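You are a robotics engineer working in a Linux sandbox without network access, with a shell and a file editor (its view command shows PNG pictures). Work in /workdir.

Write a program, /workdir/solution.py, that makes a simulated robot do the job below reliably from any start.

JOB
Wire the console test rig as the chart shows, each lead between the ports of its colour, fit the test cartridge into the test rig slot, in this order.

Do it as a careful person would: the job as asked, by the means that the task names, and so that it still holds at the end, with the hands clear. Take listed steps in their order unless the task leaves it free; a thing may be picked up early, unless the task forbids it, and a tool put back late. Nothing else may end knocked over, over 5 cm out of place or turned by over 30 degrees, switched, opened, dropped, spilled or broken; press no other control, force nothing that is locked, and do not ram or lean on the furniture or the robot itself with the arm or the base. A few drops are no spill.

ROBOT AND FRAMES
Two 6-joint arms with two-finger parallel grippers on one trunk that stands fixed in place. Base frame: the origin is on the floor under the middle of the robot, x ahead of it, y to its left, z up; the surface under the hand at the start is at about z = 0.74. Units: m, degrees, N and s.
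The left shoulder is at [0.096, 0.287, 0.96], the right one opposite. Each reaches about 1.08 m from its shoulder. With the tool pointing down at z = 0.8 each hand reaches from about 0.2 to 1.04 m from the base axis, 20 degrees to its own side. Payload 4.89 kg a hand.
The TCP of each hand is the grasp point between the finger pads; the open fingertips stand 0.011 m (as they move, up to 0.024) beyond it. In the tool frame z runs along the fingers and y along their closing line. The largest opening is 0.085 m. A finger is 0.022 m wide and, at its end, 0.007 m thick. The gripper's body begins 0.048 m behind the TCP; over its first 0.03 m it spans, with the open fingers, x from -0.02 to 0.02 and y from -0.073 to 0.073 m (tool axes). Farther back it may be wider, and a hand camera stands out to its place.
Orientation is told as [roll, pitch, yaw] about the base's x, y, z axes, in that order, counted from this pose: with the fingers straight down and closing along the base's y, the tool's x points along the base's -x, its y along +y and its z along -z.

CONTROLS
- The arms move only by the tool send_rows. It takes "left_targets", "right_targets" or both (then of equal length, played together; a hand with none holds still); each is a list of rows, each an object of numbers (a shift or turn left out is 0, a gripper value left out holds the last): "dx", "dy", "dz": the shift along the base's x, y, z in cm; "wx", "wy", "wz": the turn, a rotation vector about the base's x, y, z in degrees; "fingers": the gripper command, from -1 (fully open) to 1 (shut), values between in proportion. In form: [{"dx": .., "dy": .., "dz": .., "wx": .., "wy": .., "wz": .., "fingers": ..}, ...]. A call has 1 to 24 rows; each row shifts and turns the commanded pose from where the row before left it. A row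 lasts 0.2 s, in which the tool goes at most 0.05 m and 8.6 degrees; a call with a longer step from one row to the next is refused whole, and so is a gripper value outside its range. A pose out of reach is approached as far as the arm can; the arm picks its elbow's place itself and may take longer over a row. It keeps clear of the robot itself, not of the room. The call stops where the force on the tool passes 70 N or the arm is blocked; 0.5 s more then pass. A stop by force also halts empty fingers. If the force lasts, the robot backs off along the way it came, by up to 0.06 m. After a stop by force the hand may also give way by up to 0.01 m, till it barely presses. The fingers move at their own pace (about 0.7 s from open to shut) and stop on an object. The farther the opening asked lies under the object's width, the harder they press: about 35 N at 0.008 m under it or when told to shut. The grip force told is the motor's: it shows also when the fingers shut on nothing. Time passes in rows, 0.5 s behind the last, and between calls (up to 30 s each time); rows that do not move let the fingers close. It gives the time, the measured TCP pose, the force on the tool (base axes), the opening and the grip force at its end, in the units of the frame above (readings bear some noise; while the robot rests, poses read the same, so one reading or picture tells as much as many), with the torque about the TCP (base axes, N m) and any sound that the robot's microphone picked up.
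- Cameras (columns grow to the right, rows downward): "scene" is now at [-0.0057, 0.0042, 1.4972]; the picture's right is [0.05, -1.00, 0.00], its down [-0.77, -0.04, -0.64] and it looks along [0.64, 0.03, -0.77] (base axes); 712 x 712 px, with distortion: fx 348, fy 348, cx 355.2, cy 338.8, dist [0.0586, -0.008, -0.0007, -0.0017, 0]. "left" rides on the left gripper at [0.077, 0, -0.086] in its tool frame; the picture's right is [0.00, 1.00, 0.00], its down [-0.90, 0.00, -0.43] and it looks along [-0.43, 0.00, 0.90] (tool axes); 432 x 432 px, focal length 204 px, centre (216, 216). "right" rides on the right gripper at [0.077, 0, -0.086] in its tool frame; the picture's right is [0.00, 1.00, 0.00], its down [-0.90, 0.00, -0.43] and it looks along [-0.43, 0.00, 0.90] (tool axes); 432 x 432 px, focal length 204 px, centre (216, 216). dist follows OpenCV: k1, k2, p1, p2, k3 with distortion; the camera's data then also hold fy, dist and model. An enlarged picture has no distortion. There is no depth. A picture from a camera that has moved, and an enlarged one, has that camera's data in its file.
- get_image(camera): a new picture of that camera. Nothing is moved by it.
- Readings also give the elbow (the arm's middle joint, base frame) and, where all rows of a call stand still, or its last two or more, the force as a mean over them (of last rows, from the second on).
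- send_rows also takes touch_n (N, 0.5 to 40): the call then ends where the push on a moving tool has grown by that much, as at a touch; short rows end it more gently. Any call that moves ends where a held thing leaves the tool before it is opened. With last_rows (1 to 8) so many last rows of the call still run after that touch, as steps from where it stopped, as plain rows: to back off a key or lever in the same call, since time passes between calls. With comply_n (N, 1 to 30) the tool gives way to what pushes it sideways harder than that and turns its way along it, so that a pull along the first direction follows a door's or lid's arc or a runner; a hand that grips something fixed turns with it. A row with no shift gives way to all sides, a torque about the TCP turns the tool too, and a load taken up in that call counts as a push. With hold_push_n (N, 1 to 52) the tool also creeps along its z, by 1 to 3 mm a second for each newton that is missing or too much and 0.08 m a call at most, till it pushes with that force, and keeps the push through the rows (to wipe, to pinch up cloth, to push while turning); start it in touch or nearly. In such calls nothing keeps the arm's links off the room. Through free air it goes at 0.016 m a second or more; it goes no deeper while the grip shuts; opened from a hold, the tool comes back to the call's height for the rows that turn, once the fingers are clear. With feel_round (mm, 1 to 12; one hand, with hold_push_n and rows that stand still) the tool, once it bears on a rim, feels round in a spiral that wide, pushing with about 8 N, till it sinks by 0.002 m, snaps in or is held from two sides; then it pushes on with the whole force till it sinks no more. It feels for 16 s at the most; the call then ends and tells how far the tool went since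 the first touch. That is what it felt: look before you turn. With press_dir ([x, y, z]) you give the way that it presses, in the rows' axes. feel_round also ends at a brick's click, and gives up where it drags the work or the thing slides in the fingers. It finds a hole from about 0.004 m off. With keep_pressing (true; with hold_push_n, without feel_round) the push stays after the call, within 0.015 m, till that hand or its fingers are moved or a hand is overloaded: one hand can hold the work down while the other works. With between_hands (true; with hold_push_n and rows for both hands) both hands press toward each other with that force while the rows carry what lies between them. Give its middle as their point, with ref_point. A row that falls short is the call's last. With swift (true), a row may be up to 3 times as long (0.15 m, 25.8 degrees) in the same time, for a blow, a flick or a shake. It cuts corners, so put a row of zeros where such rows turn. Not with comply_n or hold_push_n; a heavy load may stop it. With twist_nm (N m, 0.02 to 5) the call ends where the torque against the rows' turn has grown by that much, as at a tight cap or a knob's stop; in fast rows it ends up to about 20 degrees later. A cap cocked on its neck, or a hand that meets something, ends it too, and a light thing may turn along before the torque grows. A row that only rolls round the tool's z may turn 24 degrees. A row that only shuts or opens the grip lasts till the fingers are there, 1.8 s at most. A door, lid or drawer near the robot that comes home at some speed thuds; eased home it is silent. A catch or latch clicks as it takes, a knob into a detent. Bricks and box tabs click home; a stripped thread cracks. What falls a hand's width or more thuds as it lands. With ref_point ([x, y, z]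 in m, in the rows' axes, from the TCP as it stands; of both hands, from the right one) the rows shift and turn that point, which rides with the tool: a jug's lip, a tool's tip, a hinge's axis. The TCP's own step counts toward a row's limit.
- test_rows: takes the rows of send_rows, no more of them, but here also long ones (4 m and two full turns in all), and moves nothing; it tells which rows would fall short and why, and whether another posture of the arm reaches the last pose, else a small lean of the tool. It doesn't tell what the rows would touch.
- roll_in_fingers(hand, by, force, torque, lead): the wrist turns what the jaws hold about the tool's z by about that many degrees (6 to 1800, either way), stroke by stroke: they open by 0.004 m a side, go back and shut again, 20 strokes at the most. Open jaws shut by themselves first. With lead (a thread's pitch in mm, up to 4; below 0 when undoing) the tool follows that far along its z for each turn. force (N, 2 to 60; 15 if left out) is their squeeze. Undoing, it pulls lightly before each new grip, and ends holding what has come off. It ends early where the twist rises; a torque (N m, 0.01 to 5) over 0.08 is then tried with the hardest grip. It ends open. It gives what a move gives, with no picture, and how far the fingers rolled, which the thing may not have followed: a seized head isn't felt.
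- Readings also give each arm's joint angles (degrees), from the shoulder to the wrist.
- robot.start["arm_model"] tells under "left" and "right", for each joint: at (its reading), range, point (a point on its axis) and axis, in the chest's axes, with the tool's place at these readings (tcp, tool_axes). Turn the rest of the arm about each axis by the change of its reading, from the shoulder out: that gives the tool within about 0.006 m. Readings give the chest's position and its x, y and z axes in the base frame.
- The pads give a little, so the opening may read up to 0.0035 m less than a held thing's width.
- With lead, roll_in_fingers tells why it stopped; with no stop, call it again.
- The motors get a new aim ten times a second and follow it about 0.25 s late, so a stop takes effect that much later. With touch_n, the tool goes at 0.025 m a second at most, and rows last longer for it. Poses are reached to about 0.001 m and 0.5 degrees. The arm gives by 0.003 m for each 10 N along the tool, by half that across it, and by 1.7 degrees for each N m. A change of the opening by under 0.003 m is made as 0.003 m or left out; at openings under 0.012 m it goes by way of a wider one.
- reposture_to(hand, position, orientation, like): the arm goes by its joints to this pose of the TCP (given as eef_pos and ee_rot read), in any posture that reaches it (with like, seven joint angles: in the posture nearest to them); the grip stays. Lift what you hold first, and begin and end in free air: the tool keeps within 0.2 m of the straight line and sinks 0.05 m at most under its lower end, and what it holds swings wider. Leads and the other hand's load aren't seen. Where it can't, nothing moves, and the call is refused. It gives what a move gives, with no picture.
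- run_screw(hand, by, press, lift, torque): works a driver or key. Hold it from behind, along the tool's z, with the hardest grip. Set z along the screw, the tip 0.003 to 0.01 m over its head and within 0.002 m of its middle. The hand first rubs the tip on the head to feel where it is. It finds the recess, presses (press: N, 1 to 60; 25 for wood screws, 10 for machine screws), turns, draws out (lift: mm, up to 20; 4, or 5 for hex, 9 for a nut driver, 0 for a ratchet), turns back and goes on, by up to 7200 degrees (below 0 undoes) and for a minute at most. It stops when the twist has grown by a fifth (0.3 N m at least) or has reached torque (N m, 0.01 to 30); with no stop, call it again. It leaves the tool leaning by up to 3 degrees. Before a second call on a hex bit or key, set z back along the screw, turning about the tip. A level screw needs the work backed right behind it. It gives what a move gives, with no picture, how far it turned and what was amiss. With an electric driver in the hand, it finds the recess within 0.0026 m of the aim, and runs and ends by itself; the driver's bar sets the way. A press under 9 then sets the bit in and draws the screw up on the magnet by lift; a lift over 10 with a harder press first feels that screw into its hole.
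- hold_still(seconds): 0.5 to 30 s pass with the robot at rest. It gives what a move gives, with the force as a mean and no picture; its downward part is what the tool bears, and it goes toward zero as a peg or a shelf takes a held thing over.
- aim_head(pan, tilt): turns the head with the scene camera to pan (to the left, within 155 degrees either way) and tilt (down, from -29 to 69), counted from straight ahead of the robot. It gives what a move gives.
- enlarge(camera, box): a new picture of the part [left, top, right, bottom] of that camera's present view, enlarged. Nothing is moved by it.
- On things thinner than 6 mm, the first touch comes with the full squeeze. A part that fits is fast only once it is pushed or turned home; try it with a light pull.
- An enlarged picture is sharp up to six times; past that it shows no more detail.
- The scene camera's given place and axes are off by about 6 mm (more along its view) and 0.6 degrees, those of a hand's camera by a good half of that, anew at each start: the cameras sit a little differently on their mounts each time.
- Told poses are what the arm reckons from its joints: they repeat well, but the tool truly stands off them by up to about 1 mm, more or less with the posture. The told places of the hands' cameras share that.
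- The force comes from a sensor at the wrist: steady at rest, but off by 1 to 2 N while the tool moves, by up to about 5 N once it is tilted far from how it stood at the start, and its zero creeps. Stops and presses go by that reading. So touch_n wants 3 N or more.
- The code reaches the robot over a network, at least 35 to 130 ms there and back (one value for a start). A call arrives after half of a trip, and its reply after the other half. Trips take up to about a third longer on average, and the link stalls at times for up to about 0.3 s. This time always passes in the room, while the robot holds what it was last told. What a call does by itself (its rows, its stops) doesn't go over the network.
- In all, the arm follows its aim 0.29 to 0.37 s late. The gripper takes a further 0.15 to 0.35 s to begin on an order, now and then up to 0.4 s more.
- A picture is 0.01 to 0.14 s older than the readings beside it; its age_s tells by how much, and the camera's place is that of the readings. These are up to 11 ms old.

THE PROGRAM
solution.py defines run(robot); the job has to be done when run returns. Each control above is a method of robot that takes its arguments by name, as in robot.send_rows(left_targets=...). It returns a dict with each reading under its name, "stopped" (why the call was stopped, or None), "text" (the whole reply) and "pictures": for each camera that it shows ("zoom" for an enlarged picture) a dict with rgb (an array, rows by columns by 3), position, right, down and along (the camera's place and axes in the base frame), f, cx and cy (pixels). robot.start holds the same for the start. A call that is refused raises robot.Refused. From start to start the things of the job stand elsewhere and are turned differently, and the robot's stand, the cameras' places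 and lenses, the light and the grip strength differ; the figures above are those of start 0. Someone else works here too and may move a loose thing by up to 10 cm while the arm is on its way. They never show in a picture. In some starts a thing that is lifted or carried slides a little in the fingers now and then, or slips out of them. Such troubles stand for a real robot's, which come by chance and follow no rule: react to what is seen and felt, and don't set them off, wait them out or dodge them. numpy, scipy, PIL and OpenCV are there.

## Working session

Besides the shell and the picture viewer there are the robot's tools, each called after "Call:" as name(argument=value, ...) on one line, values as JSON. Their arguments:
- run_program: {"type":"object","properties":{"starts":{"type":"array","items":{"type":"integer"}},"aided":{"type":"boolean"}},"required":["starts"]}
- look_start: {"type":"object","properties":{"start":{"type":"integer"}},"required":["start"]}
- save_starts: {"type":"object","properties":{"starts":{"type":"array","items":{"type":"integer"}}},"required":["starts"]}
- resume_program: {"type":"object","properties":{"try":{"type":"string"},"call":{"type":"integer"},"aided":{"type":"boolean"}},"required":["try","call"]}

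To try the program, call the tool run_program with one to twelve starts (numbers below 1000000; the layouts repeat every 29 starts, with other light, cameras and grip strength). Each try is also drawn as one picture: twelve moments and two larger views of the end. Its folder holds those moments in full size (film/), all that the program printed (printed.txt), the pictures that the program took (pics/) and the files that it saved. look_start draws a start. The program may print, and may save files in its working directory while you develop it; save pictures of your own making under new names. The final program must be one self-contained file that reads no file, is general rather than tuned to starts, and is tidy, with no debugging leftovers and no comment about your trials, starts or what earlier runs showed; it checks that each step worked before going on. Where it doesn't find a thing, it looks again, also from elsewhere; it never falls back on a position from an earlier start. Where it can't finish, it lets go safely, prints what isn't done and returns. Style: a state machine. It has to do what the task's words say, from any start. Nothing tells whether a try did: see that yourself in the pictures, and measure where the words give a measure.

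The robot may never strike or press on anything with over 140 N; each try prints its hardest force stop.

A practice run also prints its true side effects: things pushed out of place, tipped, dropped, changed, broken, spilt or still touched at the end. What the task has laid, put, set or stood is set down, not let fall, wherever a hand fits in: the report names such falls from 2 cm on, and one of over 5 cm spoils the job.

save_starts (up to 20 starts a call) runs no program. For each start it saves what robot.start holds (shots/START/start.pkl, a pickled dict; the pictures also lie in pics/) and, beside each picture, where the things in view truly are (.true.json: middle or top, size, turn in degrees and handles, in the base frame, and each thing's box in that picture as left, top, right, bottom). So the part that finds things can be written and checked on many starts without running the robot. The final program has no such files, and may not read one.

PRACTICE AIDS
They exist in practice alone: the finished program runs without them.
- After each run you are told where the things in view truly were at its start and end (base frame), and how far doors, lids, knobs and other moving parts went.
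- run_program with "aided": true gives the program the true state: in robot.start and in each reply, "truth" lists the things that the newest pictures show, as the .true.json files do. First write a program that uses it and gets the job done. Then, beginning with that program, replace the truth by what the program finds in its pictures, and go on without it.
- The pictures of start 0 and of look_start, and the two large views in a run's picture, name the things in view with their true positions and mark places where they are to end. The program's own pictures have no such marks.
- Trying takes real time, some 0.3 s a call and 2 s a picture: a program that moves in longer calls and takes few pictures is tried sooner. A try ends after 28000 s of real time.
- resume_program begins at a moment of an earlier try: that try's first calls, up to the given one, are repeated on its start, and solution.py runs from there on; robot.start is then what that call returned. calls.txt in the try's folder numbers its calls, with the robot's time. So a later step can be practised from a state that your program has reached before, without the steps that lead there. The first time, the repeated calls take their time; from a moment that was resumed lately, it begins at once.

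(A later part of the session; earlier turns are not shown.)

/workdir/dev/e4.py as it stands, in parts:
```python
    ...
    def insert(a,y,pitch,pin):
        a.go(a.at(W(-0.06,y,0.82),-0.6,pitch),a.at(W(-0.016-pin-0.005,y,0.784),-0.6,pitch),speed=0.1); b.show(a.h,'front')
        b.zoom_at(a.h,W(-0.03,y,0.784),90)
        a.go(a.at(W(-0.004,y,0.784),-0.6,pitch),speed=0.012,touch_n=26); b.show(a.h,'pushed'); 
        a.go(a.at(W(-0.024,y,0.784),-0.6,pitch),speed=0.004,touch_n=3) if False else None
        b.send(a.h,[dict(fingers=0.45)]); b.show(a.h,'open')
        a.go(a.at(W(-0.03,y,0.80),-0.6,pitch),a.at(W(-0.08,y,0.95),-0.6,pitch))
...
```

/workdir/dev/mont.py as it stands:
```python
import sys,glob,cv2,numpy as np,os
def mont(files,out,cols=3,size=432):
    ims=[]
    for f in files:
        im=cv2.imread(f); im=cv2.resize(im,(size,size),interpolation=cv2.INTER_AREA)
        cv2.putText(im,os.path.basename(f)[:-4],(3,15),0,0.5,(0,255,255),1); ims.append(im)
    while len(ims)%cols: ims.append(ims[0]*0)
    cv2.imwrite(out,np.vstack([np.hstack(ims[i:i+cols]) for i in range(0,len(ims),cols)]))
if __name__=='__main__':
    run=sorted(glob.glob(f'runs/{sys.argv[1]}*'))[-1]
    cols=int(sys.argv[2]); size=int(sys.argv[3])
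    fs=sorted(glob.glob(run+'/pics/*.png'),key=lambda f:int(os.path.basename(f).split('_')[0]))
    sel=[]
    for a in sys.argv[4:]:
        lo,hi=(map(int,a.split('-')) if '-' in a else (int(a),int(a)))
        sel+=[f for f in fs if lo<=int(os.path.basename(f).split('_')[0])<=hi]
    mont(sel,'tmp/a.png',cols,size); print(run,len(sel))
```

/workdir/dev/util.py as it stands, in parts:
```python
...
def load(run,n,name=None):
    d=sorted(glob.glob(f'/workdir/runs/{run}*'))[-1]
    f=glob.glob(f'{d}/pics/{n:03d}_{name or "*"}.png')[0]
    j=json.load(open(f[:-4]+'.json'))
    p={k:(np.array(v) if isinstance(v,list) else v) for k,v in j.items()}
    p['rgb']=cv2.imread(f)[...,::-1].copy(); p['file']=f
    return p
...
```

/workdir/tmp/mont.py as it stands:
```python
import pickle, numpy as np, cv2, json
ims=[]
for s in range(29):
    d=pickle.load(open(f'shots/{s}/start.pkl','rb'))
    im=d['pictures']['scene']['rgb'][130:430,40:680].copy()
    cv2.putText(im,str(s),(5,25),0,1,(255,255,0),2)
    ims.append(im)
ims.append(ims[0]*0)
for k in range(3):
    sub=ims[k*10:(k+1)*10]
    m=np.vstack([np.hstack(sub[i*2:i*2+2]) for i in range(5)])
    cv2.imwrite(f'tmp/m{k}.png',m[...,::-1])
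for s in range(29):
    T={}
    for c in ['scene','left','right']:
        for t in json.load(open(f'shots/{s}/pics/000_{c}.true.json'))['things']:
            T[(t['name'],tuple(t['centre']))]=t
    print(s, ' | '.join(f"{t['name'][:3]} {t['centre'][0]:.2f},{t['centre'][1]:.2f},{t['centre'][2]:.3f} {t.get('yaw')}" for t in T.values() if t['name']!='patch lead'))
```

Call:
run_program(starts=[0], aided=true)

```text
start 0: the program ran to its end; ended at 68 s after 52 calls; force stops 0; side effects: none; picture: runs/009_start0/film.png
truly, at the start (base frame, m): patch lead middle [0.655, 0.533, 0.743]; power plug middle [0.749, 0.554, 0.746], turned -90.0 degrees; power plug middle [0.749, 0.512, 0.746], turned -90.0 degrees; patch lead middle [0.656, 0.601, 0.743]; phono plug middle [0.748, 0.622, 0.746], turned -90.0 degrees; phono plug middle [0.748, 0.58, 0.746], turned -90.0 degrees; patch lead middle [0.795, 0.581, 0.746]; phono plug middle [0.848, 0.573, 0.746], turned -125.0 degrees; phono plug middle [0.824, 0.539, 0.746], turned -125.0 degrees; patch lead middle [0.583, -0.475, 0.743]; phono plug middle [0.659, -0.417, 0.746], turned -65.0 degrees; phono plug middle [0.677, -0.455, 0.746], turned -65.0 degrees; patch lead middle [0.756, -0.552, 0.743]; monitor plug middle [0.84, -0.502, 0.746], turned -72.0 degrees; monitor plug middle [0.854, -0.542, 0.746], turned -72.0 degrees; test cartridge middle [0.818, 0.417, 0.785], turned -1.0 degrees
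truly, at the end (base frame, m): patch lead middle [0.655, 0.533, 0.743]; power plug middle [0.749, 0.554, 0.746], turned -90.0 degrees; power plug middle [0.749, 0.512, 0.746], turned -90.0 degrees; patch lead middle [0.656, 0.602, 0.743]; phono plug middle [0.748, 0.622, 0.746], turned -90.0 degrees; phono plug middle [0.748, 0.586, 0.746], turned -86.0 degrees; patch lead middle [0.65, 0.389, 0.746]; phono plug middle [0.682, 0.431, 0.746], turned -65.0 degrees; phono plug middle [0.693, 0.41, 0.746], turned -44.0 degrees; patch lead middle [0.583, -0.475, 0.743]; phono plug middle [0.659, -0.417, 0.746], turned -65.0 degrees; phono plug middle [0.677, -0.455, 0.746], turned -65.0 degrees; patch lead middle [0.756, -0.552, 0.743]; monitor plug middle [0.84, -0.502, 0.746], turned -72.0 degrees; monitor plug middle [0.854, -0.542, 0.746], turned -72.0 degrees; test cartridge middle [0.84, 0.155, 0.847], turned -91.0 degrees
 w 0.012 34.4 
STOP stopped in row 9 (left hand): the force on the tool changed by as much as was asked; the commanded pose now lies on the row's line, as far along as the tool got
touch 23.4 [0.84, 0.1553, 0.8972] [0.1, 0.2, -90.6] F [1.8, 0.2, 0.2] T [-0.04, -0.17, 0.01] w 0.012 35.0 
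push 24.8 [0.8394, 0.1551, 0.8959] [0.3, 0.2, -90.6] F [2.2, 0.8, 3.7] T [-0.02, -0.16, 0.0] w 0.012 35.0 
push 26.0 [0.8394, 0.155, 0.8923] [0.3, 0.2, -90.6] F [2.5, 0.9, 4.8] T [-0.04, -0.11, 0.01] w 0.012 35.1 
push 27.2 [0.8395, 0.155, 0.8917] [0.3, 0.2, -90.6] F [1.8, 1.4, 9.3] T [-0.06, -0.05, 0.01] w 0.012 34.5 
push 28.5 [0.8396, 0.1551, 0.8902] [0.4, 0.2, -90.6] F [0.6, 1.6, 14.6] T [-0.05, -0.05, 0.0] w 0.012 34.5 
    heard: snap
push 29.7 [0.8394, 0.1551, 0.8861] [0.4, 0.2, -90.6] F [1.2, 1.2, 15.0] T [0.0, -0.06, 0.0] w 0.012 34.6 
push 30.9 [0.8394, 0.1551, 0.8861] [0.3, 0.2, -90.6] F [-0.7, 1.7, 22.5] T [0.02, 0.1, 0.01] w 0.012 35.3 
push 32.1 [0.8395, 0.1551, 0.8861] [0.4, 0.2, -90.6] F [-1.7, 2.1, 28.1] T [0.03, 0.14, 0.0] w 0.012 35.2 
[{'name': 'test cartridge', 'centre': [0.84, 0.155, 0.847], 'size': [0.07, 0.012, 0.062], 'yaw': -91.0, 'tilt': 0, 'foot_top_z': [0.816, 0.878]}]
pull 33.3 [0.8395, 0.1551, 0.8861] [0.4, 0.2, -90.6] F [-1.6, 2.0, 26.3] T [0.02, 0.1, 0.0] w 0.012 34.7 
pull 34.3 [0.8395, 0.1551, 0.8861] [0.4, 0.2, -90.6] F [-0.9, 1.8, 22.9] T [0.0, 0.06, 0.01] w 0.012 34.6 
pull 35.3 [0.8395, 0.1551, 0.8861] [0.3, 0.2, -90.6] F [0.0, 1.8, 19.3] T [-0.01, 0.01, -0.01] w 0.012 34.9 
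pull 36.4 [0.8395, 0.1551, 0.8861] [0.3, 0.2, -90.6] F [0.8, 1.6, 15.5] T [-0.04, 0.01, 0.0] w 0.012 35.2 
pull 37.4 [0.8395, 0.1551, 0.8861] [0.3, 0.2, -90.6] F [1.4, 1.4, 12.2] T [-0.03, -0.05, 0.01] w 0.012 34.6 
pull 38.4 [0.8395, 0.1551, 0.8861] [0.3, 0.2, -90.6] F [2.1, 1.1, 8.5] T [-0.04, -0.11, -0.01] w 0.012 34.5 
pull 39.4 [0.8395, 0.1551, 0.8861] [0.3, 0.2, -90.6] F [2.7, 0.9, 4.7] T [-0.06, -0.14, 0.01] w 0.012 34.8 
STOP stopped in row 6 (left hand): the force on the tool changed by as much as was asked; the commanded pose now lies on the row's line, as far along as the tool got
push 41.5 [0.8397, 0.1551, 0.8861] [0.4, 0.2, -90.6] F [0.2, 0.8, 2.3] T [-0.05, -0.02, 0.01] w 0.012 34.7 
grip 55.5 [0.8191, 0.5428, 0.7686] [0.1, -10.1, -34.9] F [0.0, -0.3, -0.1] T [0.08, 0.02, 0.01] w 0.0125 34.6 
[([0.646, 0.437, 0.978], 22), ([0.687, 0.426, 1.164], 130)]
st axes: [[1.0, 0.0, 0.0], [0.0, 1.0, 0.0], [0.0, 0.0, 1.0]]
head pan, tilt: [3.0, 50.3]
heard: thud
```

```bash
cd /workdir; python3 dev/mont.py 009 5 360 1-300; cat runs/009*/printed.txt | cut -c1-330 | grep -v "^STOP\|^open\|^front" | head -24
```

```text
runs/009_start0 15
left hand would fall short: row 1 (row 1: joint 3 at its end (1 is at the shoulder); short by 0.109 m and 0.0 degrees; no clear posture reaches the last pose from here)
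grip 10.2 [0.8178, 0.4175, 0.8243] [0.2, 0.1, -0.6] F [-0.6, 0.2, 0.1] T [-0.05, -0.07, 0.01] w 0.012 34.1 
lift 12.3 [0.8179, 0.4176, 0.8557] [0.2, 0.1, -0.6] F [0.0, 0.3, -0.9] T [-0.05, 0.0, -0.01] w 0.012 34.6 
over 17.7 [0.8387, 0.1552, 0.9201] [-0.1, 0.2, -90.7] F [-0.1, 0.7, -0.2] T [-0.12, -0.02, 0.0] w 0.012 34.4 
touch 23.4 [0.84, 0.1553, 0.8972] [0.1, 0.2, -90.6] F [1.8, 0.2, 0.2] T [-0.04, -0.17, 0.01] w 0.012 35.0 
push 24.8 [0.8394, 0.1551, 0.8959] [0.3, 0.2, -90.6] F [2.2, 0.8, 3.7] T [-0.02, -0.16, 0.0] w 0.012 35.0 
push 26.0 [0.8394, 0.155, 0.8923] [0.3, 0.2, -90.6] F [2.5, 0.9, 4.8] T [-0.04, -0.11, 0.01] w 0.012 35.1 
push 27.2 [0.8395, 0.155, 0.8917] [0.3, 0.2, -90.6] F [1.8, 1.4, 9.3] T [-0.06, -0.05, 0.01] w 0.012 34.5 
push 28.5 [0.8396, 0.1551, 0.8902] [0.4, 0.2, -90.6] F [0.6, 1.6, 14.6] T [-0.05, -0.05, 0.0] w 0.012 34.5 
    heard: snap
push 29.7 [0.8394, 0.1551, 0.8861] [0.4, 0.2, -90.6] F [1.2, 1.2, 15.0] T [0.0, -0.06, 0.0] w 0.012 34.6 
push 30.9 [0.8394, 0.1551, 0.8861] [0.3, 0.2, -90.6] F [-0.7, 1.7, 22.5] T [0.02, 0.1, 0.01] w 0.012 35.3 
push 32.1 [0.8395, 0.1551, 0.8861] [0.4, 0.2, -90.6] F [-1.7, 2.1, 28.1] T [0.03, 0.14, 0.0] w 0.012 35.2 
[{'name': 'test cartridge', 'centre': [0.84, 0.155, 0.847], 'size': [0.07, 0.012, 0.062], 'yaw': -91.0, 'tilt': 0, 'foot_top_z': [0.816, 0.878]}]
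pull 33.3 [0.8395, 0.1551, 0.8861] [0.4, 0.2, -90.6] F [-1.6, 2.0, 26.3] T [0.02, 0.1, 0.0] w 0.012 34.7 
pull 34.3 [0.8395, 0.1551, 0.8861] [0.4, 0.2, -90.6] F [-0.9, 1.8, 22.9] T [0.0, 0.06, 0.01] w 0.012 34.6 
pull 35.3 [0.8395, 0.1551, 0.8861] [0.3, 0.2, -90.6] F [0.0, 1.8, 19.3] T [-0.01, 0.01, -0.01] w 0.012 34.9 
pull 36.4 [0.8395, 0.1551, 0.8861] [0.3, 0.2, -90.6] F [0.8, 1.6, 15.5] T [-0.04, 0.01, 0.0] w 0.012 35.2 
pull 37.4 [0.8395, 0.1551, 0.8861] [0.3, 0.2, -90.6] F [1.4, 1.4, 12.2] T [-0.03, -0.05, 0.01] w 0.012 34.6 
pull 38.4 [0.8395, 0.1551, 0.8861] [0.3, 0.2, -90.6] F [2.1, 1.1, 8.5] T [-0.04, -0.11, -0.01] w 0.012 34.5 
pull 39.4 [0.8395, 0.1551, 0.8861] [0.3, 0.2, -90.6] F [2.7, 0.9, 4.7] T [-0.06, -0.14, 0.01] w 0.012 34.8 
push 41.5 [0.8397, 0.1551, 0.8861] [0.4, 0.2, -90.6] F [0.2, 0.8, 2.3] T [-0.05, -0.02, 0.01] w 0.012 34.7 
grip 55.5 [0.8191, 0.5428, 0.7686] [0.1, -10.1, -34.9] F [0.0, -0.3, -0.1] T [0.08, 0.02, 0.01] w 0.0125 34.6 
[([0.646, 0.437, 0.978], 22), ([0.687, 0.426, 1.164], 130)]
```

View /workdir/tmp/a.png

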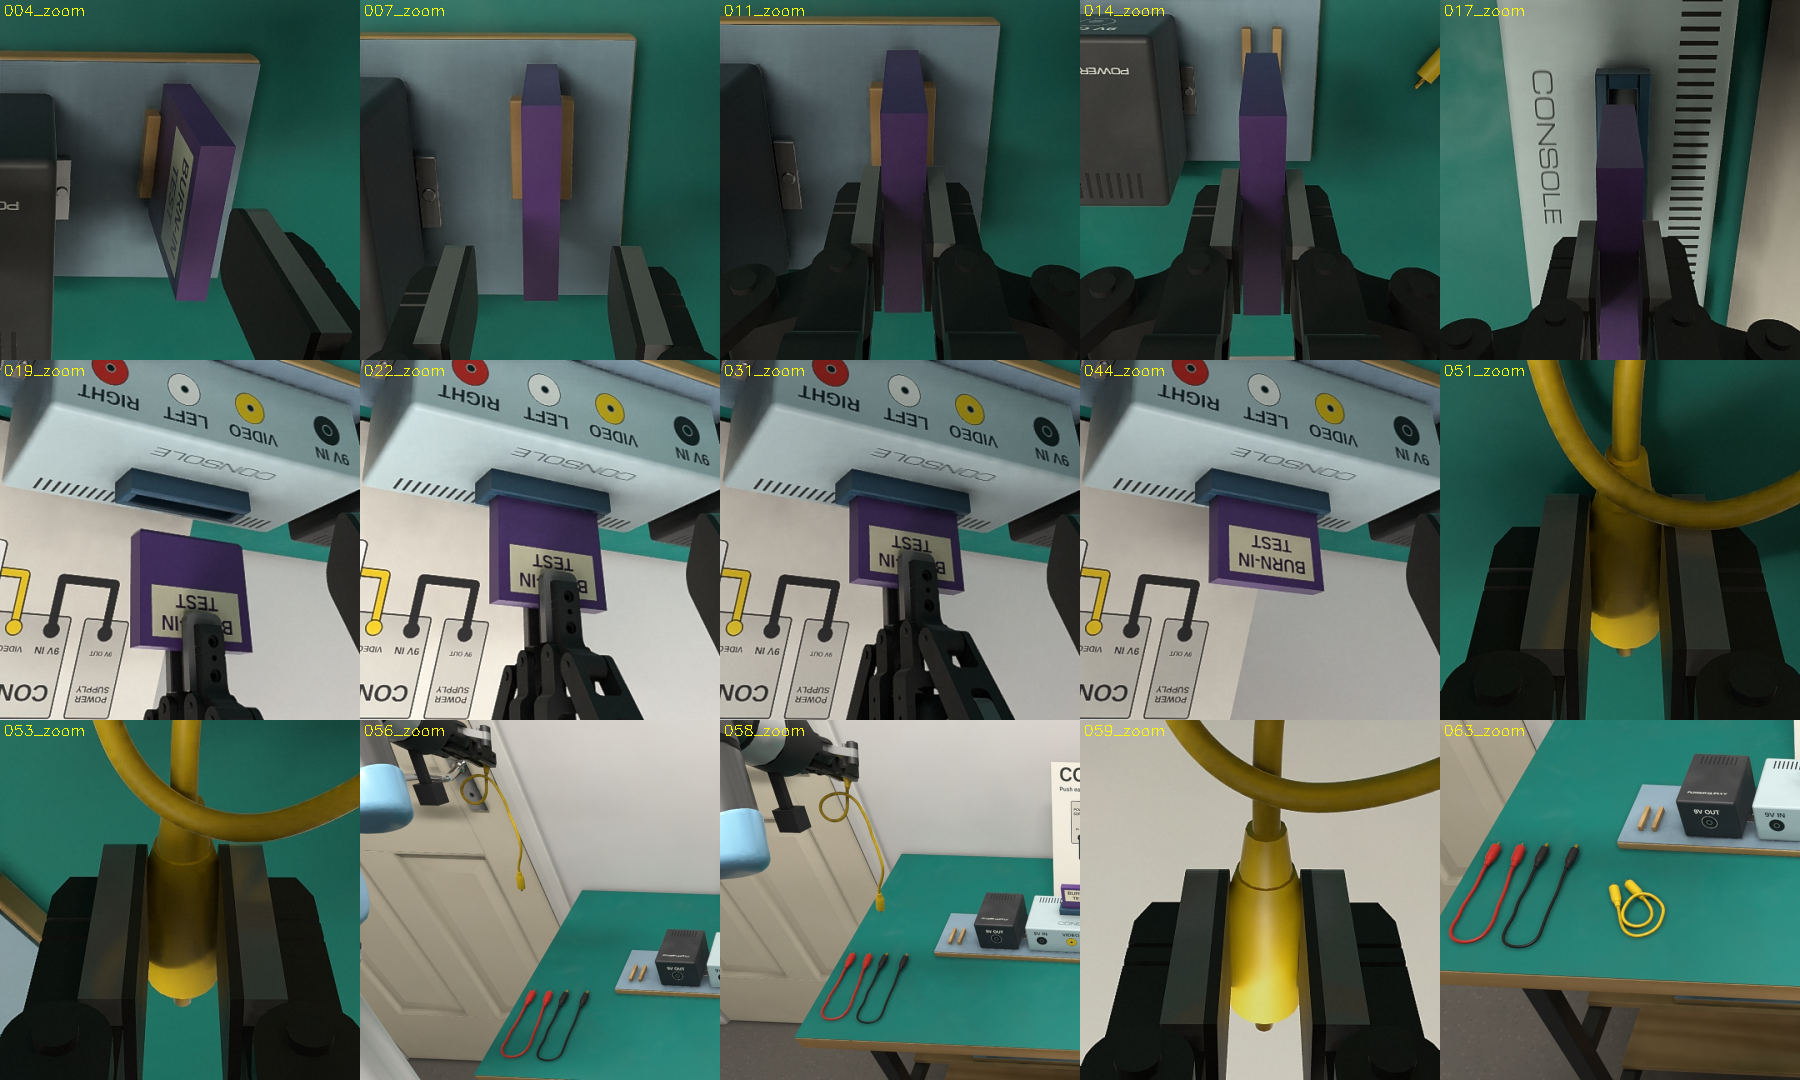

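```bash
cd /workdir
cat > dev/p1_head.py <<'E'
"""Wire the console test rig, then fit the test cartridge.

The program is a state machine (class Job). It finds the rig by its coloured ports,
calibrates each hand's camera on them, plugs in the five leads one plug at a time,
inspects the wiring and fits the cartridge with its label to the front.

Unless a name says otherwise, places are in the rig frame: x runs into the rig from
the plane of its ports, y along the row of ports to the left, z up from the floor.
Lengths are in metres, angles in degrees, forces in newtons.
"""
from dataclasses import dataclass
from itertools import combinations

import cv2
import numpy as np
from scipy import ndimage
from scipy.optimize import least_squares, minimize
from scipy.spatial.transform import Rotation

# ------------------------------------------------------------------ the rig and its parts

BENCH_Z = 0.740
BOARD_Z = 0.754
PORT_Z = 0.784
PORT_RADIUS = 0.0105
# The two ports (left, right) that the chart joins with the lead of each colour.
PORTS = {
    "yellow": (0.1466, -0.0267),
    "white": (0.1016, -0.0717),
    "red": (0.0564, -0.1168),
    "black": (0.2985, 0.2066),
    "blue": (-0.1707, -0.2839),
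}
# Boxes as (lowest corner, highest corner).
BOARD = ((-0.034, -0.435, BENCH_Z), (0.130, 0.435, BOARD_Z))
SUPPLY = ((0.0, 0.260, BOARD_Z), (0.100, 0.336, 0.820))
CONSOLE = ((0.0, 0.030, BOARD_Z), (0.115, 0.233, 0.816))
SCALER = ((0.0, -0.200, BOARD_Z), (0.115, 0.000, 0.816))
MONITOR = ((0.0, -0.390, BOARD_Z), (0.100, -0.225, 0.888))
COLLAR = ((0.044, 0.089, 0.816), (0.068, 0.173, 0.830))
CHART = ((0.190, -0.210, BENCH_Z), (0.300, 0.210, 1.010))
UNITS = (SUPPLY, CONSOLE, SCALER, MONITOR, COLLAR, CHART)

# ------------------------------------------------------------------ the robot

MAX_OPENING = 0.085
FINGERTIP = 0.024          # how far the nearly shut fingertips stand beyond the TCP
ROW_TIME = 0.2
POINTING_DOWN = np.diag([-1.0, 1.0, -1.0])
X, Y, Z = np.eye(3)


# ------------------------------------------------------------------ geometry

def turn(yaw=0.0, pitch=0.0):
    """The rotation that raises the x axis by pitch, then swings it left by yaw."""
    return Rotation.from_euler("yz", [-pitch, yaw], degrees=True).as_matrix()


def tool_axes(yaw, pitch):
    """The axes of a tool whose fingers lean forward from straight down by pitch."""
    return turn(yaw, pitch) @ POINTING_DOWN


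def wrap(angle):
    return (angle + 180.0) % 360.0 - 180.0


def unit(vector):
    return vector / np.linalg.norm(vector)


def point(x, y, z):
    return np.array([x, y, z], float)


def port_at(y):
    return point(0.0, y, PORT_Z)


def box_corners(box):
    return np.array([[box[i][0], box[j][1], box[k][2]]
                     for i in (0, 1) for j in (0, 1) for k in (0, 1)])


class Frame:
    """Where the rig frame lies in the base frame."""

    def __init__(self, origin=(0.0, 0.0, 0.0), yaw=0.0):
        self.origin, self.yaw, self.axes = np.array(origin, float), yaw, turn(yaw)

    def to_base(self, places):
        return self.origin + places @ self.axes.T

    def to_rig(self, places):
        return (places - self.origin) @ self.axes

    def then(self, other):
        """The frame that lies at `other` within this one."""
        return Frame(self.to_base(other.origin), self.yaw + other.yaw)


class View:
    """An undistorted picture with its camera's place.

    `mount` (shift and rotation vector, in the camera's axes) corrects the told place.
    """

    def __init__(self, picture, frame, mount=np.zeros(6)):
        told = np.column_stack([picture[k] for k in ("right", "down", "along")])
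        self.picture = picture
        self.rgb = picture["rgb"]
        self.f = picture["f"]
        self.centre = np.array([picture["cx"], picture["cy"]]) - 0.5
        self.position = frame.to_rig(picture["position"] + told @ mount[:3])
        self.axes = frame.axes.T @ told @ Rotation.from_rotvec(mount[3:]).as_matrix()

    def project(self, places):
        local = (np.asarray(places) - self.position) @ self.axes
        return self.centre + self.f * local[..., :2] / np.maximum(local[..., 2:], 1e-3)

    def ray(self, pixel):
        return unit(self.axes @ np.append((pixel - self.centre) / self.f, 1.0))

    def at_height(self, pixel, z):
        ray = self.ray(pixel)
        return self.position + ray * (z - self.position[2]) / ray[2]

    def shows(self, places, border=0):
        pixels = self.project(places)
        return np.all((pixels >= border) & (pixels <= len(self.rgb) - 1 - border), axis=-1)

    def sample(self, image, places):
        """The values of `image` (laid out like the picture) at a 2-D grid of places."""
        pixels = self.project(places).astype(np.float32)
        return cv2.remap(image, pixels[..., 0], pixels[..., 1], cv2.INTER_LINEAR)

    def covered_by(self, bodies):
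        """A mask of the pixels that convex bodies, given by their corners, cover."""
        mask = np.zeros(self.rgb.shape[:2], np.uint8)
        for corners in bodies:
            pixels = np.clip(self.project(corners), -1e5, 1e5).round().astype(np.int32)
            cv2.fillConvexPoly(mask, cv2.convexHull(pixels), 1)
        return mask.astype(bool)


E
cat > dev/p3_rig.py <<'E'
# ------------------------------------------------------------------ finding the rig

def find_rig(view):
    """The rig's frame within the view's frame, from its coloured ports, or None."""
    colours = colour_maps(view.rgb)
    matches = []
    for colour in ("yellow", "red", "blue"):
        _, _, stats, centres = cv2.connectedComponentsWithStats((colours[colour] > 0.5).astype(np.uint8))
        for (_, _, _, _, area), centre in zip(stats[1:], centres[1:]):
            if view.ray(centre)[2] > -0.1:
                continue
            place = view.at_height(centre, PORT_Z)
            full = np.pi * (view.f * PORT_RADIUS / np.linalg.norm(place - view.position)) ** 2
            if 0.2 * full < area < 2.0 * full:
                matches += [(y, place[:2]) for y in PORTS[colour]]
    ys = np.array([y for y, _ in matches])
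    places = np.array([place for _, place in matches])
    best, most = None, 3
    for i, j in combinations(range(len(ys)), 2):
        if abs(ys[i] - ys[j]) < 0.08:
            continue
        row = (places[i] - places[j]) / (ys[i] - ys[j])
        if abs(np.linalg.norm(row) - 1) > 0.08 or row[1] < 0.7:
            continue
        agree = np.linalg.norm(places[i] + np.outer(ys - ys[i], row) - places, axis=1) < 0.008
        if len(set(ys[agree])) > most:
            best, most = agree, len(set(ys[agree]))
    if best is None:
        return None
    row, origin = np.polyfit(ys[best], places[best], 1)
    return Frame((*origin, 0.0), np.degrees(np.arctan2(-row[0], row[1])))


def find_port(view, y):
    """The pixel at the middle of a port, found by its point symmetry, or None."""
    step, half = 0.00025, 90
    across, up = np.meshgrid(*[np.arange(-half, half + 1) * step] * 2)
    grid = port_at(y) + across[..., None] * Y + up[..., None] * Z
    if not view.shows(port_at(y) + 0.014 * np.array([Y, -Y, Z, -Z])).all():
        return None
    patch = cv2.GaussianBlur(view.sample(view.rgb, grid).astype(np.float32), (0, 0), 1.5)
    disc = np.hypot(*np.mgrid[-48:49, -48:49]) <= 48

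    def asymmetry(shift):
        part = cv2.getRectSubPix(patch, disc.shape, (half + shift[0], half + shift[1]))
        spread = part[disc].var(axis=0).sum() + 1.0
        return ((part - part[::-1, ::-1])[disc] ** 2).sum(axis=1).mean() / (2 * spread)

    start = np.array(min(((i, j) for i in range(-32, 33, 4) for j in range(-32, 33, 4)), key=asymmetry), float)
    found = minimize(asymmetry, start, method="Nelder-Mead",
                     options={"xatol": 0.05, "initial_simplex": start + [[0, 0], [2, 0], [0, 2]]})
    if found.fun > 0.12:
        return None
    return view.project(port_at(y) + step * (found.x[0] * Y + found.x[1] * Z))


def adjust(frame, sightings):
    """The rig frame and camera mount that best explain (picture, port y, pixel) sightings.

    Also gives each sighting's miss at the port.
    """
    def solved(values):
        return frame.then(Frame(values[:3], np.degrees(values[3]))), values[4:]

    def misses(values):
        result = []
        for picture, y, pixel in sightings:
            view = View(picture, *solved(values))
            distance = np.linalg.norm(port_at(y) - view.position)
            result.append((view.project(port_at(y)) - pixel) * distance / view.f)
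        return np.array(result)

    spread = np.array([0.05, 0.05, 0.001, 0.05] + [0.003] * 3 + [0.006] * 3)
    fit = least_squares(lambda v: np.r_[misses(v).ravel() / 0.0003, v / spread],
                        np.zeros(10), loss="soft_l1", x_scale=0.001)
    return *solved(fit.x), np.linalg.norm(misses(fit.x), axis=1)


E
cat > dev/p2_colour.py <<'E'
# ------------------------------------------------------------------ colours

def ramp(values, low, high):
    return np.clip((values - low) / (high - low), 0.0, 1.0)


def colour_maps(rgb):
    hsv = cv2.cvtColor(cv2.GaussianBlur(rgb.astype(np.float32) / 255, (0, 0), 0.8), cv2.COLOR_RGB2HSV)
    hue, saturation, value = hsv[..., 0], hsv[..., 1], hsv[..., 2]
    def near(centre, width):
        return ramp(abs(wrap(hue - centre)), width + 5, width - 5) * ramp(saturation, 0.35, 0.55) * ramp(value, 0.08, 0.16)
    return {"red": near(0, 22), "yellow": near(54, 16), "blue": near(222, 22)}


E
cat > dev/p5_hand.py <<'E'
# ------------------------------------------------------------------ the hands

@dataclass
class Pose:
    """A pose of the TCP."""
    position: np.ndarray
    yaw: float = 0.0
    pitch: float = 0.0

    @property
    def axes(self):
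        return tool_axes(self.yaw, self.pitch)

    def shifted(self, shift):
        return Pose(self.position + shift, self.yaw, self.pitch)

    def towards(self, other, share):
        return Pose(self.position + share * (other.position - self.position),
                    self.yaw + share * (other.yaw - self.yaw),
                    self.pitch + share * (other.pitch - self.pitch))

    def carries(self, places):
        """Where places given in the tool frame lie."""
        return self.position + places @ self.axes.T


def pose_with(tool_place, place, yaw, pitch):
    """The pose that brings a place in the tool frame to `place`."""
    return Pose(place - tool_axes(yaw, pitch) @ tool_place, yaw, pitch)


class Hand:
    """One arm with its gripper and camera. It keeps track of the commanded pose."""

    def __init__(self, robot, name):
        self.robot, self.name = robot, name
        self.side = 1 if name == "left" else -1
        self.reply = robot.start
        self.frame, self.mount = Frame(), np.zeros(6)
        self.opening = MAX_OPENING
        self.aim = self.measured()
        picture = robot.start["pictures"][name]
        camera = View(picture, self.frame)
        self.size, self.focal, self.centre = len(camera.rgb), camera.f, camera.centre + 0.5
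        position, axes = self.aim
        self.eye, self.eye_axes = (camera.position - position) @ axes, axes.T @ camera.axes

    # ---- readings

    def read(self, key):
        return np.array(self.reply[f"{self.name}_{key}"])

    def measured(self):
        """The TCP's measured position and axes."""
        axes = Rotation.from_euler("xyz", self.read("ee_rot"), degrees=True).as_matrix()
        return self.frame.to_rig(self.read("eef_pos")), self.frame.axes.T @ axes @ POINTING_DOWN

    @property
    def pose(self):
        """The commanded pose, with the yaw counted as far round as the wrist is turned."""
        position, axes = self.aim
        yaw = np.degrees(np.arctan2(-axes[0, 1], axes[1, 1]))
        pitch = np.degrees(np.arctan2((turn(yaw).T @ axes)[0, 2], -axes[2, 2]))
        joints = self.read("joint angles")
        wrist = self.side * (joints[6] - joints[0]) - self.frame.yaw
        return Pose(position, wrist + wrap(yaw - wrist), pitch)

    @property
    def width(self):
        return float(self.read("gripper_width"))

    def heard(self, sound):
        return sound in self.reply["text"].partition("heard:")[2]

    def set_frame(self, frame):
        position, axes = self.aim
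        self.aim = frame.to_rig(self.frame.to_base(position)), frame.axes.T @ self.frame.axes @ axes
        self.frame = frame

    # ---- reach

    def bearing(self, pose):
        """The direction of the arm's plane (base frame) and the wrist's distance along it."""
        wrist = self.frame.to_base(pose.carries(-0.242 * Z)) - point(0.06, 0.42 * self.side, 0.96)
        out = np.sqrt(max(wrist[0] ** 2 + wrist[1] ** 2 - 0.133 ** 2, 1e-6))
        heading = np.arctan2(wrist[1], wrist[0]) + self.side * np.arctan2(0.133, out)
        return np.degrees(heading), out, wrist[2]

    def reaches(self, pose, spare=0.015):
        heading, out, up = self.bearing(pose)
        plane = turn(heading)
        link = unit(np.cross(self.frame.axes @ pose.axes[:, 2], plane[:, 1])) @ plane
        return np.hypot(out - 0.1 * link[0], up - 0.1 * link[2]) < 0.817 - spare

    def wrist_yaw(self, pose):
        """The pose, with its yaw turned by whole turns into the wrist's range."""
        middle = self.bearing(pose)[0] - self.frame.yaw
        return Pose(pose.position, middle + np.clip(wrap(pose.yaw - middle), -168, 168), pose.pitch)

    # ---- moving

    def send(self, rows, **options):
        for first in range(0, len(rows), 24):
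            self.reply = self.robot.send_rows(**{f"{self.name}_targets": rows[first:first + 24]}, **options)
            if self.reply["stopped"]:
                return False
        return True

    def follow(self, poses, opening=None, **options):
        """Go through the poses, one row each. False if the call was stopped or fell short."""
        position, axes = start = self.aim
        rows = []
        for pose in poses:
            shift = self.frame.axes @ (pose.position - position) * 100
            spin = self.frame.axes @ Rotation.from_matrix(pose.axes @ axes.T).as_rotvec(degrees=True)
            rows.append(dict(zip(("dx", "dy", "dz", "wx", "wy", "wz"), map(float, np.r_[shift, spin]))))
            position, axes = pose.position, pose.axes
        if opening is not None:
            rows[0]["fingers"] = self.command(opening)
        finished = self.send(rows, **options)
        reached, reached_axes = self.measured()
        astray = np.degrees(Rotation.from_matrix(reached_axes @ axes.T).magnitude()) > 3
        if finished and not astray and np.linalg.norm(reached - position) < 0.006:
            self.aim = position, axes
            return True
        if "touch_n" in options and not astray:
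            line = unit(position - start[0])
            self.aim = start[0] + line * ((reached - start[0]) @ line), axes
        else:
            self.aim = reached, reached_axes
        return False

    def move(self, *poses, speed=0.22, **options):
        """Go in straight lines through the poses."""
        steps, last = [], self.pose
        for pose in poses:
            count = int(np.ceil(max(np.linalg.norm(pose.position - last.position) / (speed * ROW_TIME),
                                    np.hypot(pose.yaw - last.yaw, pose.pitch - last.pitch) / 7.5, 1)))
            steps += [last.towards(pose, (i + 1) / count) for i in range(count)]
            last = pose
        return self.follow(steps, **options)

    def command(self, opening):
        self.opening = opening
        return float(np.clip(1 - 2 * opening / MAX_OPENING, -1, 1))

    def grip(self, opening):
        self.send([{"fingers": self.command(opening)}])

    # ---- seeing

    def look(self, place, size):
        """An enlarged view, `size` pixels of the camera's picture wide, round a place."""
        position, axes = self.aim
        local = ((place - position) @ axes - self.eye) @ self.eye_axes - self.mount[:3]
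        middle = np.clip(self.centre + self.focal * local[:2] / local[2], size / 2, self.size - size / 2)
        box = [float(v) for v in np.r_[middle - size / 2, middle + size / 2]]
        picture = self.robot.enlarge(camera=self.name, box=box)["pictures"]["zoom"]
        return View(picture, self.frame, self.mount)

    def viewpoint(self, place, distance, yaw, pitch):
        """The pose from which the camera sees a place clear of the fingers."""
        return pose_with(self.eye + distance * Z, place, yaw, pitch)


E
cat > dev/e6.py <<'E'
import pickle
def run(robot):
    H=[Hand(robot,n) for n in ('left','right')]
    out={}
    for h in H: h.move(Pose(point(0.42,0.55*h.side,1.12)))
    def scene(place,size,frame):
        v=View(robot.start['pictures']['scene'],frame); u=np.clip(v.project(place),size/2,712-size/2)
        r=robot.enlarge(camera='scene',box=[float(x) for x in np.r_[u-size/2,u+size/2]]); out.setdefault('truth',[]).append(r.get('truth'))
        return View(r['pictures']['zoom'],frame)
    v=scene(point(0.68,0,PORT_Z),320,Frame()); fr=find_rig(v); print('scene rig',fr.origin.round(4),round(fr.yaw,2))
    out['scene']=fr.origin,fr.yaw
    for s in (1,-1): scene(point(0.03,0.5*s,BENCH_Z),200,fr)
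    for h in H:
        h.set_frame(fr); s=h.side; sights=[]
        mid=0.06 if s>0 else -0.06
        for k,(y,d,yaw,pitch,size) in enumerate(((mid,0.24,0,45,300),(mid+s*0.05,0.2,-35*s,30,230),(mid+s*0.17,0.18,0,20,230),(mid,0.2,35*s,30,230),(mid-s*0.08,0.18,0,20,230))):
            P=pose_with(h.eye+d*turn(0,0)@h.eye_axes@unit(point(0,-0.05,1)),port_at(y),yaw,pitch-12)
            ok=h.move(P); v=h.look(port_at(y),size)
            if k==0:
                f2=find_rig(v); print('hand rig',f2 and (f2.origin.round(4),round(f2.yaw,2)))
                if f2: h.set_frame(h.frame.then(f2)); v=View(v.picture,h.frame)
            new=[(v.picture,yy,find_port(v,yy)) for ys in PORTS.values() for yy in ys]
            sights+=[n for n in new if n[2] is not None]; print(len(sights),ok,h.reaches(P),end=' | ')
        f,m,e=adjust(h.frame,sights); h.set_frame(f); h.mount=m
        print('\n',h.name,f.origin.round(4),round(f.yaw,2),(m*1000).round(1),'err',(e.mean()*1000).round(2),(e.max()*1000).round(2))
        out[h.name]=(f.origin,f.yaw,m)
        h.move(Pose(point(-0.08,0.3*s,0.96)))
        for P in ([(-0.1,0.55),(0.15,0.47)] if s>0 else [(-0.04,-0.53)]):
            for pitch in range(0,45,5):
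                q=h.viewpoint(point(*P,BENCH_Z),0.29,0,pitch)
                if h.reaches(q): break
            ok=h.move(q); print('over',pitch,ok,end=' '); h.look(point(*P,BENCH_Z),240)
        h.move(Pose(h.frame.to_rig(point(0.42,0.55*h.side,1.12))))
    pickle.dump(out,open('out.pkl','wb'))
E
cat dev/p1_head.py dev/p2_colour.py dev/p3_rig.py dev/p5_hand.py dev/e6.py > solution.py
cat > tmp/t.py <<'E'
import sys,pickle; sys.path.insert(0,'.')
from solution import *
for s in range(29):
    st=pickle.load(open(f'shots/{s}/start.pkl','rb')); p=st['pictures']['scene']
    K=np.array([[p['f'],0,p['cx']-.5],[0,p['fy'],p['cy']-.5],[0,0,1]])
    p=dict(p,rgb=cv2.undistort(p['rgb'],K,p['dist']))
    f=find_rig(View(p,Frame()))
    class R: start=st
    h=Hand(R,'left'); g=Hand(R,'right')
    if f:
        v=View(p,f); xs=np.arange(-0.4,-0.04,0.002); e=[]
        for y in (-0.3,0,0.3):
            c=v.sample(p['rgb'],np.array([[point(x,y,.74) for x in xs]]))[0].astype(float); e.append(round(xs[np.argmax((c[:,1]-c[:,0])/(c[:,1]+c[:,0]+1)>0.25)],3))
    print(s,f and (f.origin.round(3),round(f.yaw,1),[float(x) for x in e]),h.eye.round(4),round(h.focal),h.size,round(g.focal),round(p['f']),round(h.pose.yaw),round(g.pose.yaw), round(st['right_eef_pos'][2],2))
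E
python3 tmp/t.py
```

```text
0 (array([0.777, 0.022, 0.   ]), np.float64(-1.0), [-0.224, -0.228, -0.232]) [ 0.0762 -0.0006 -0.086 ] 204 432 204 348 0 0 1.11
1 (array([ 0.584, -0.01 ,  0.   ]), np.float64(-1.3), [-0.17, -0.18, -0.19]) [ 0.0762  0.0003 -0.0858] 204 432 204 344 0 0 1.07
2 (array([0.712, 0.035, 0.   ]), np.float64(-0.4), [-0.198, -0.198, -0.202]) [ 0.0767 -0.0004 -0.0862] 204 432 204 346 0 0 1.12
3 (array([ 0.634, -0.052,  0.   ]), np.float64(1.4), [-0.226, -0.218, -0.212]) [ 0.0775  0.     -0.0859] 204 432 204 296 0 0 1.08
4 (array([ 0.769, -0.074,  0.   ]), np.float64(2.4), [-0.222, -0.21, -0.198]) [ 0.0763  0.0007 -0.0858] 204 432 204 299 0 0 1.05
5 (array([ 0.563, -0.041,  0.   ]), np.float64(-1.4), [-0.2, -0.202, -0.206]) [ 0.0769 -0.0006 -0.0859] 204 432 204 266 0 0 1.07
6 (array([ 0.608, -0.12 ,  0.   ]), np.float64(-3.5), [-0.178, -0.194, -0.21]) [ 0.0764 -0.0001 -0.086 ] 204 432 204 327 0 0 1.15
7 (array([ 0.673, -0.071,  0.   ]), np.float64(-0.9), [-0.21, -0.216, -0.224]) [ 0.0777 -0.0002 -0.086 ] 204 432 204 293 0 0 1.07
8 (array([0.626, 0.032, 0.   ]), np.float64(-7.9), [-0.138, -0.18, -0.224]) [ 0.0769  0.0009 -0.086 ] 204 432 204 316 0 0 1.13
9 (array([ 0.586, -0.068,  0.   ]), np.float64(-4.9), [-0.158, -0.186, -0.214]) [ 0.0769 -0.0009 -0.0859] 204 432 204 281 0 0 1.07
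10 (array([0.599, 0.042, 0.   ]), np.float64(-3.6), [-0.17, -0.194, -0.216]) [ 0.0763  0.0005 -0.0857] 204 432 204 261 0 0 1.1
11 (array([0.604, 0.051, 0.   ]), np.float64(-2.9), [-0.188, -0.206, -0.224]) [ 0.0767 -0.0007 -0.086 ] 204 432 204 344 0 0 1.08
12 (array([0.63 , 0.055, 0.   ]), np.float64(0.2), [-0.224, -0.222, -0.218]) [ 0.0769  0.0008 -0.0861] 204 432 204 326 0 0 1.07
13 (array([0.665, 0.013, 0.   ]), np.float64(2.3), [-0.224, -0.212, -0.204]) [ 0.0762  0.0004 -0.0858] 204 432 204 298 0 0 1.14
14 (array([ 0.589, -0.076,  0.   ]), np.float64(1.2), [-0.202, -0.194, -0.186]) [ 0.0773  0.0007 -0.086 ] 204 432 204 310 0 0 1.07
15 (array([0.735, 0.037, 0.   ]), np.float64(1.2), [-0.234, -0.23, -0.228]) [ 0.0761  0.0001 -0.0859] 204 432 204 286 0 0 1.11
16 (array([ 0.712, -0.01 ,  0.   ]), np.float64(-1.2), [-0.202, -0.206, -0.208]) [ 0.0768 -0.0006 -0.0862] 204 432 204 359 0 0 1.09
17 (array([ 0.598, -0.104,  0.   ]), np.float64(0.5), [-0.24, -0.24, -0.24]) [ 0.0765  0.     -0.0857] 204 432 204 304 0 0 1.12
18 (array([ 0.79 , -0.049,  0.   ]), np.float64(-0.0), [-0.236, -0.232, -0.23]) [ 0.0772  0.0004 -0.0859] 204 432 204 291 0 0 1.11
19 (array([ 0.685, -0.009,  0.   ]), np.float64(-4.5), [-0.162, -0.186, -0.21]) [ 0.0774 -0.0005 -0.0859] 204 432 204 364 0 0 1.12
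20 (array([ 0.728, -0.082,  0.   ]), np.float64(-0.5), [-0.226, -0.226, -0.23]) [ 0.0772  0.0004 -0.086 ] 204 432 204 368 0 0 1.14
21 (array([ 0.572, -0.08 ,  0.   ]), np.float64(1.6), [-0.22, -0.21, -0.202]) [ 0.0762 -0.0006 -0.0859] 204 432 204 357 0 0 1.14
22 (array([0.644, 0.013, 0.   ]), np.float64(0.8), [-0.204, -0.2, -0.196]) [ 0.0768 -0.0009 -0.0862] 204 432 204 366 0 0 1.06
23 (array([0.787, 0.023, 0.   ]), np.float64(2.5), [-0.232, -0.222, -0.212]) [ 0.0765 -0.0005 -0.0861] 204 432 204 304 0 0 1.11
24 (array([ 0.622, -0.098,  0.   ]), np.float64(-2.1), [-0.208, -0.218, -0.228]) [ 0.0765  0.0007 -0.0859] 204 432 204 342 0 0 1.04
25 (array([ 0.654, -0.022,  0.   ]), np.float64(-3.5), [-0.172, -0.19, -0.21]) [ 0.0766  0.0008 -0.086 ] 204 432 204 320 0 0 1.14
26 None [ 0.0772 -0.0001 -0.0861] 204 432 204 299 0 0 1.12
27 (array([ 0.587, -0.095,  0.   ]), np.float64(-4.2), [-0.162, -0.184, -0.204]) [ 0.0772  0.0007 -0.086 ] 204 432 204 368 0 0 1.05
28 (array([0.766, 0.103, 0.   ]), np.float64(-0.6), [-0.204, -0.206, -0.208]) [ 0.0763 -0.0003 -0.0861] 204 432 204 271 0 0 1.1
```

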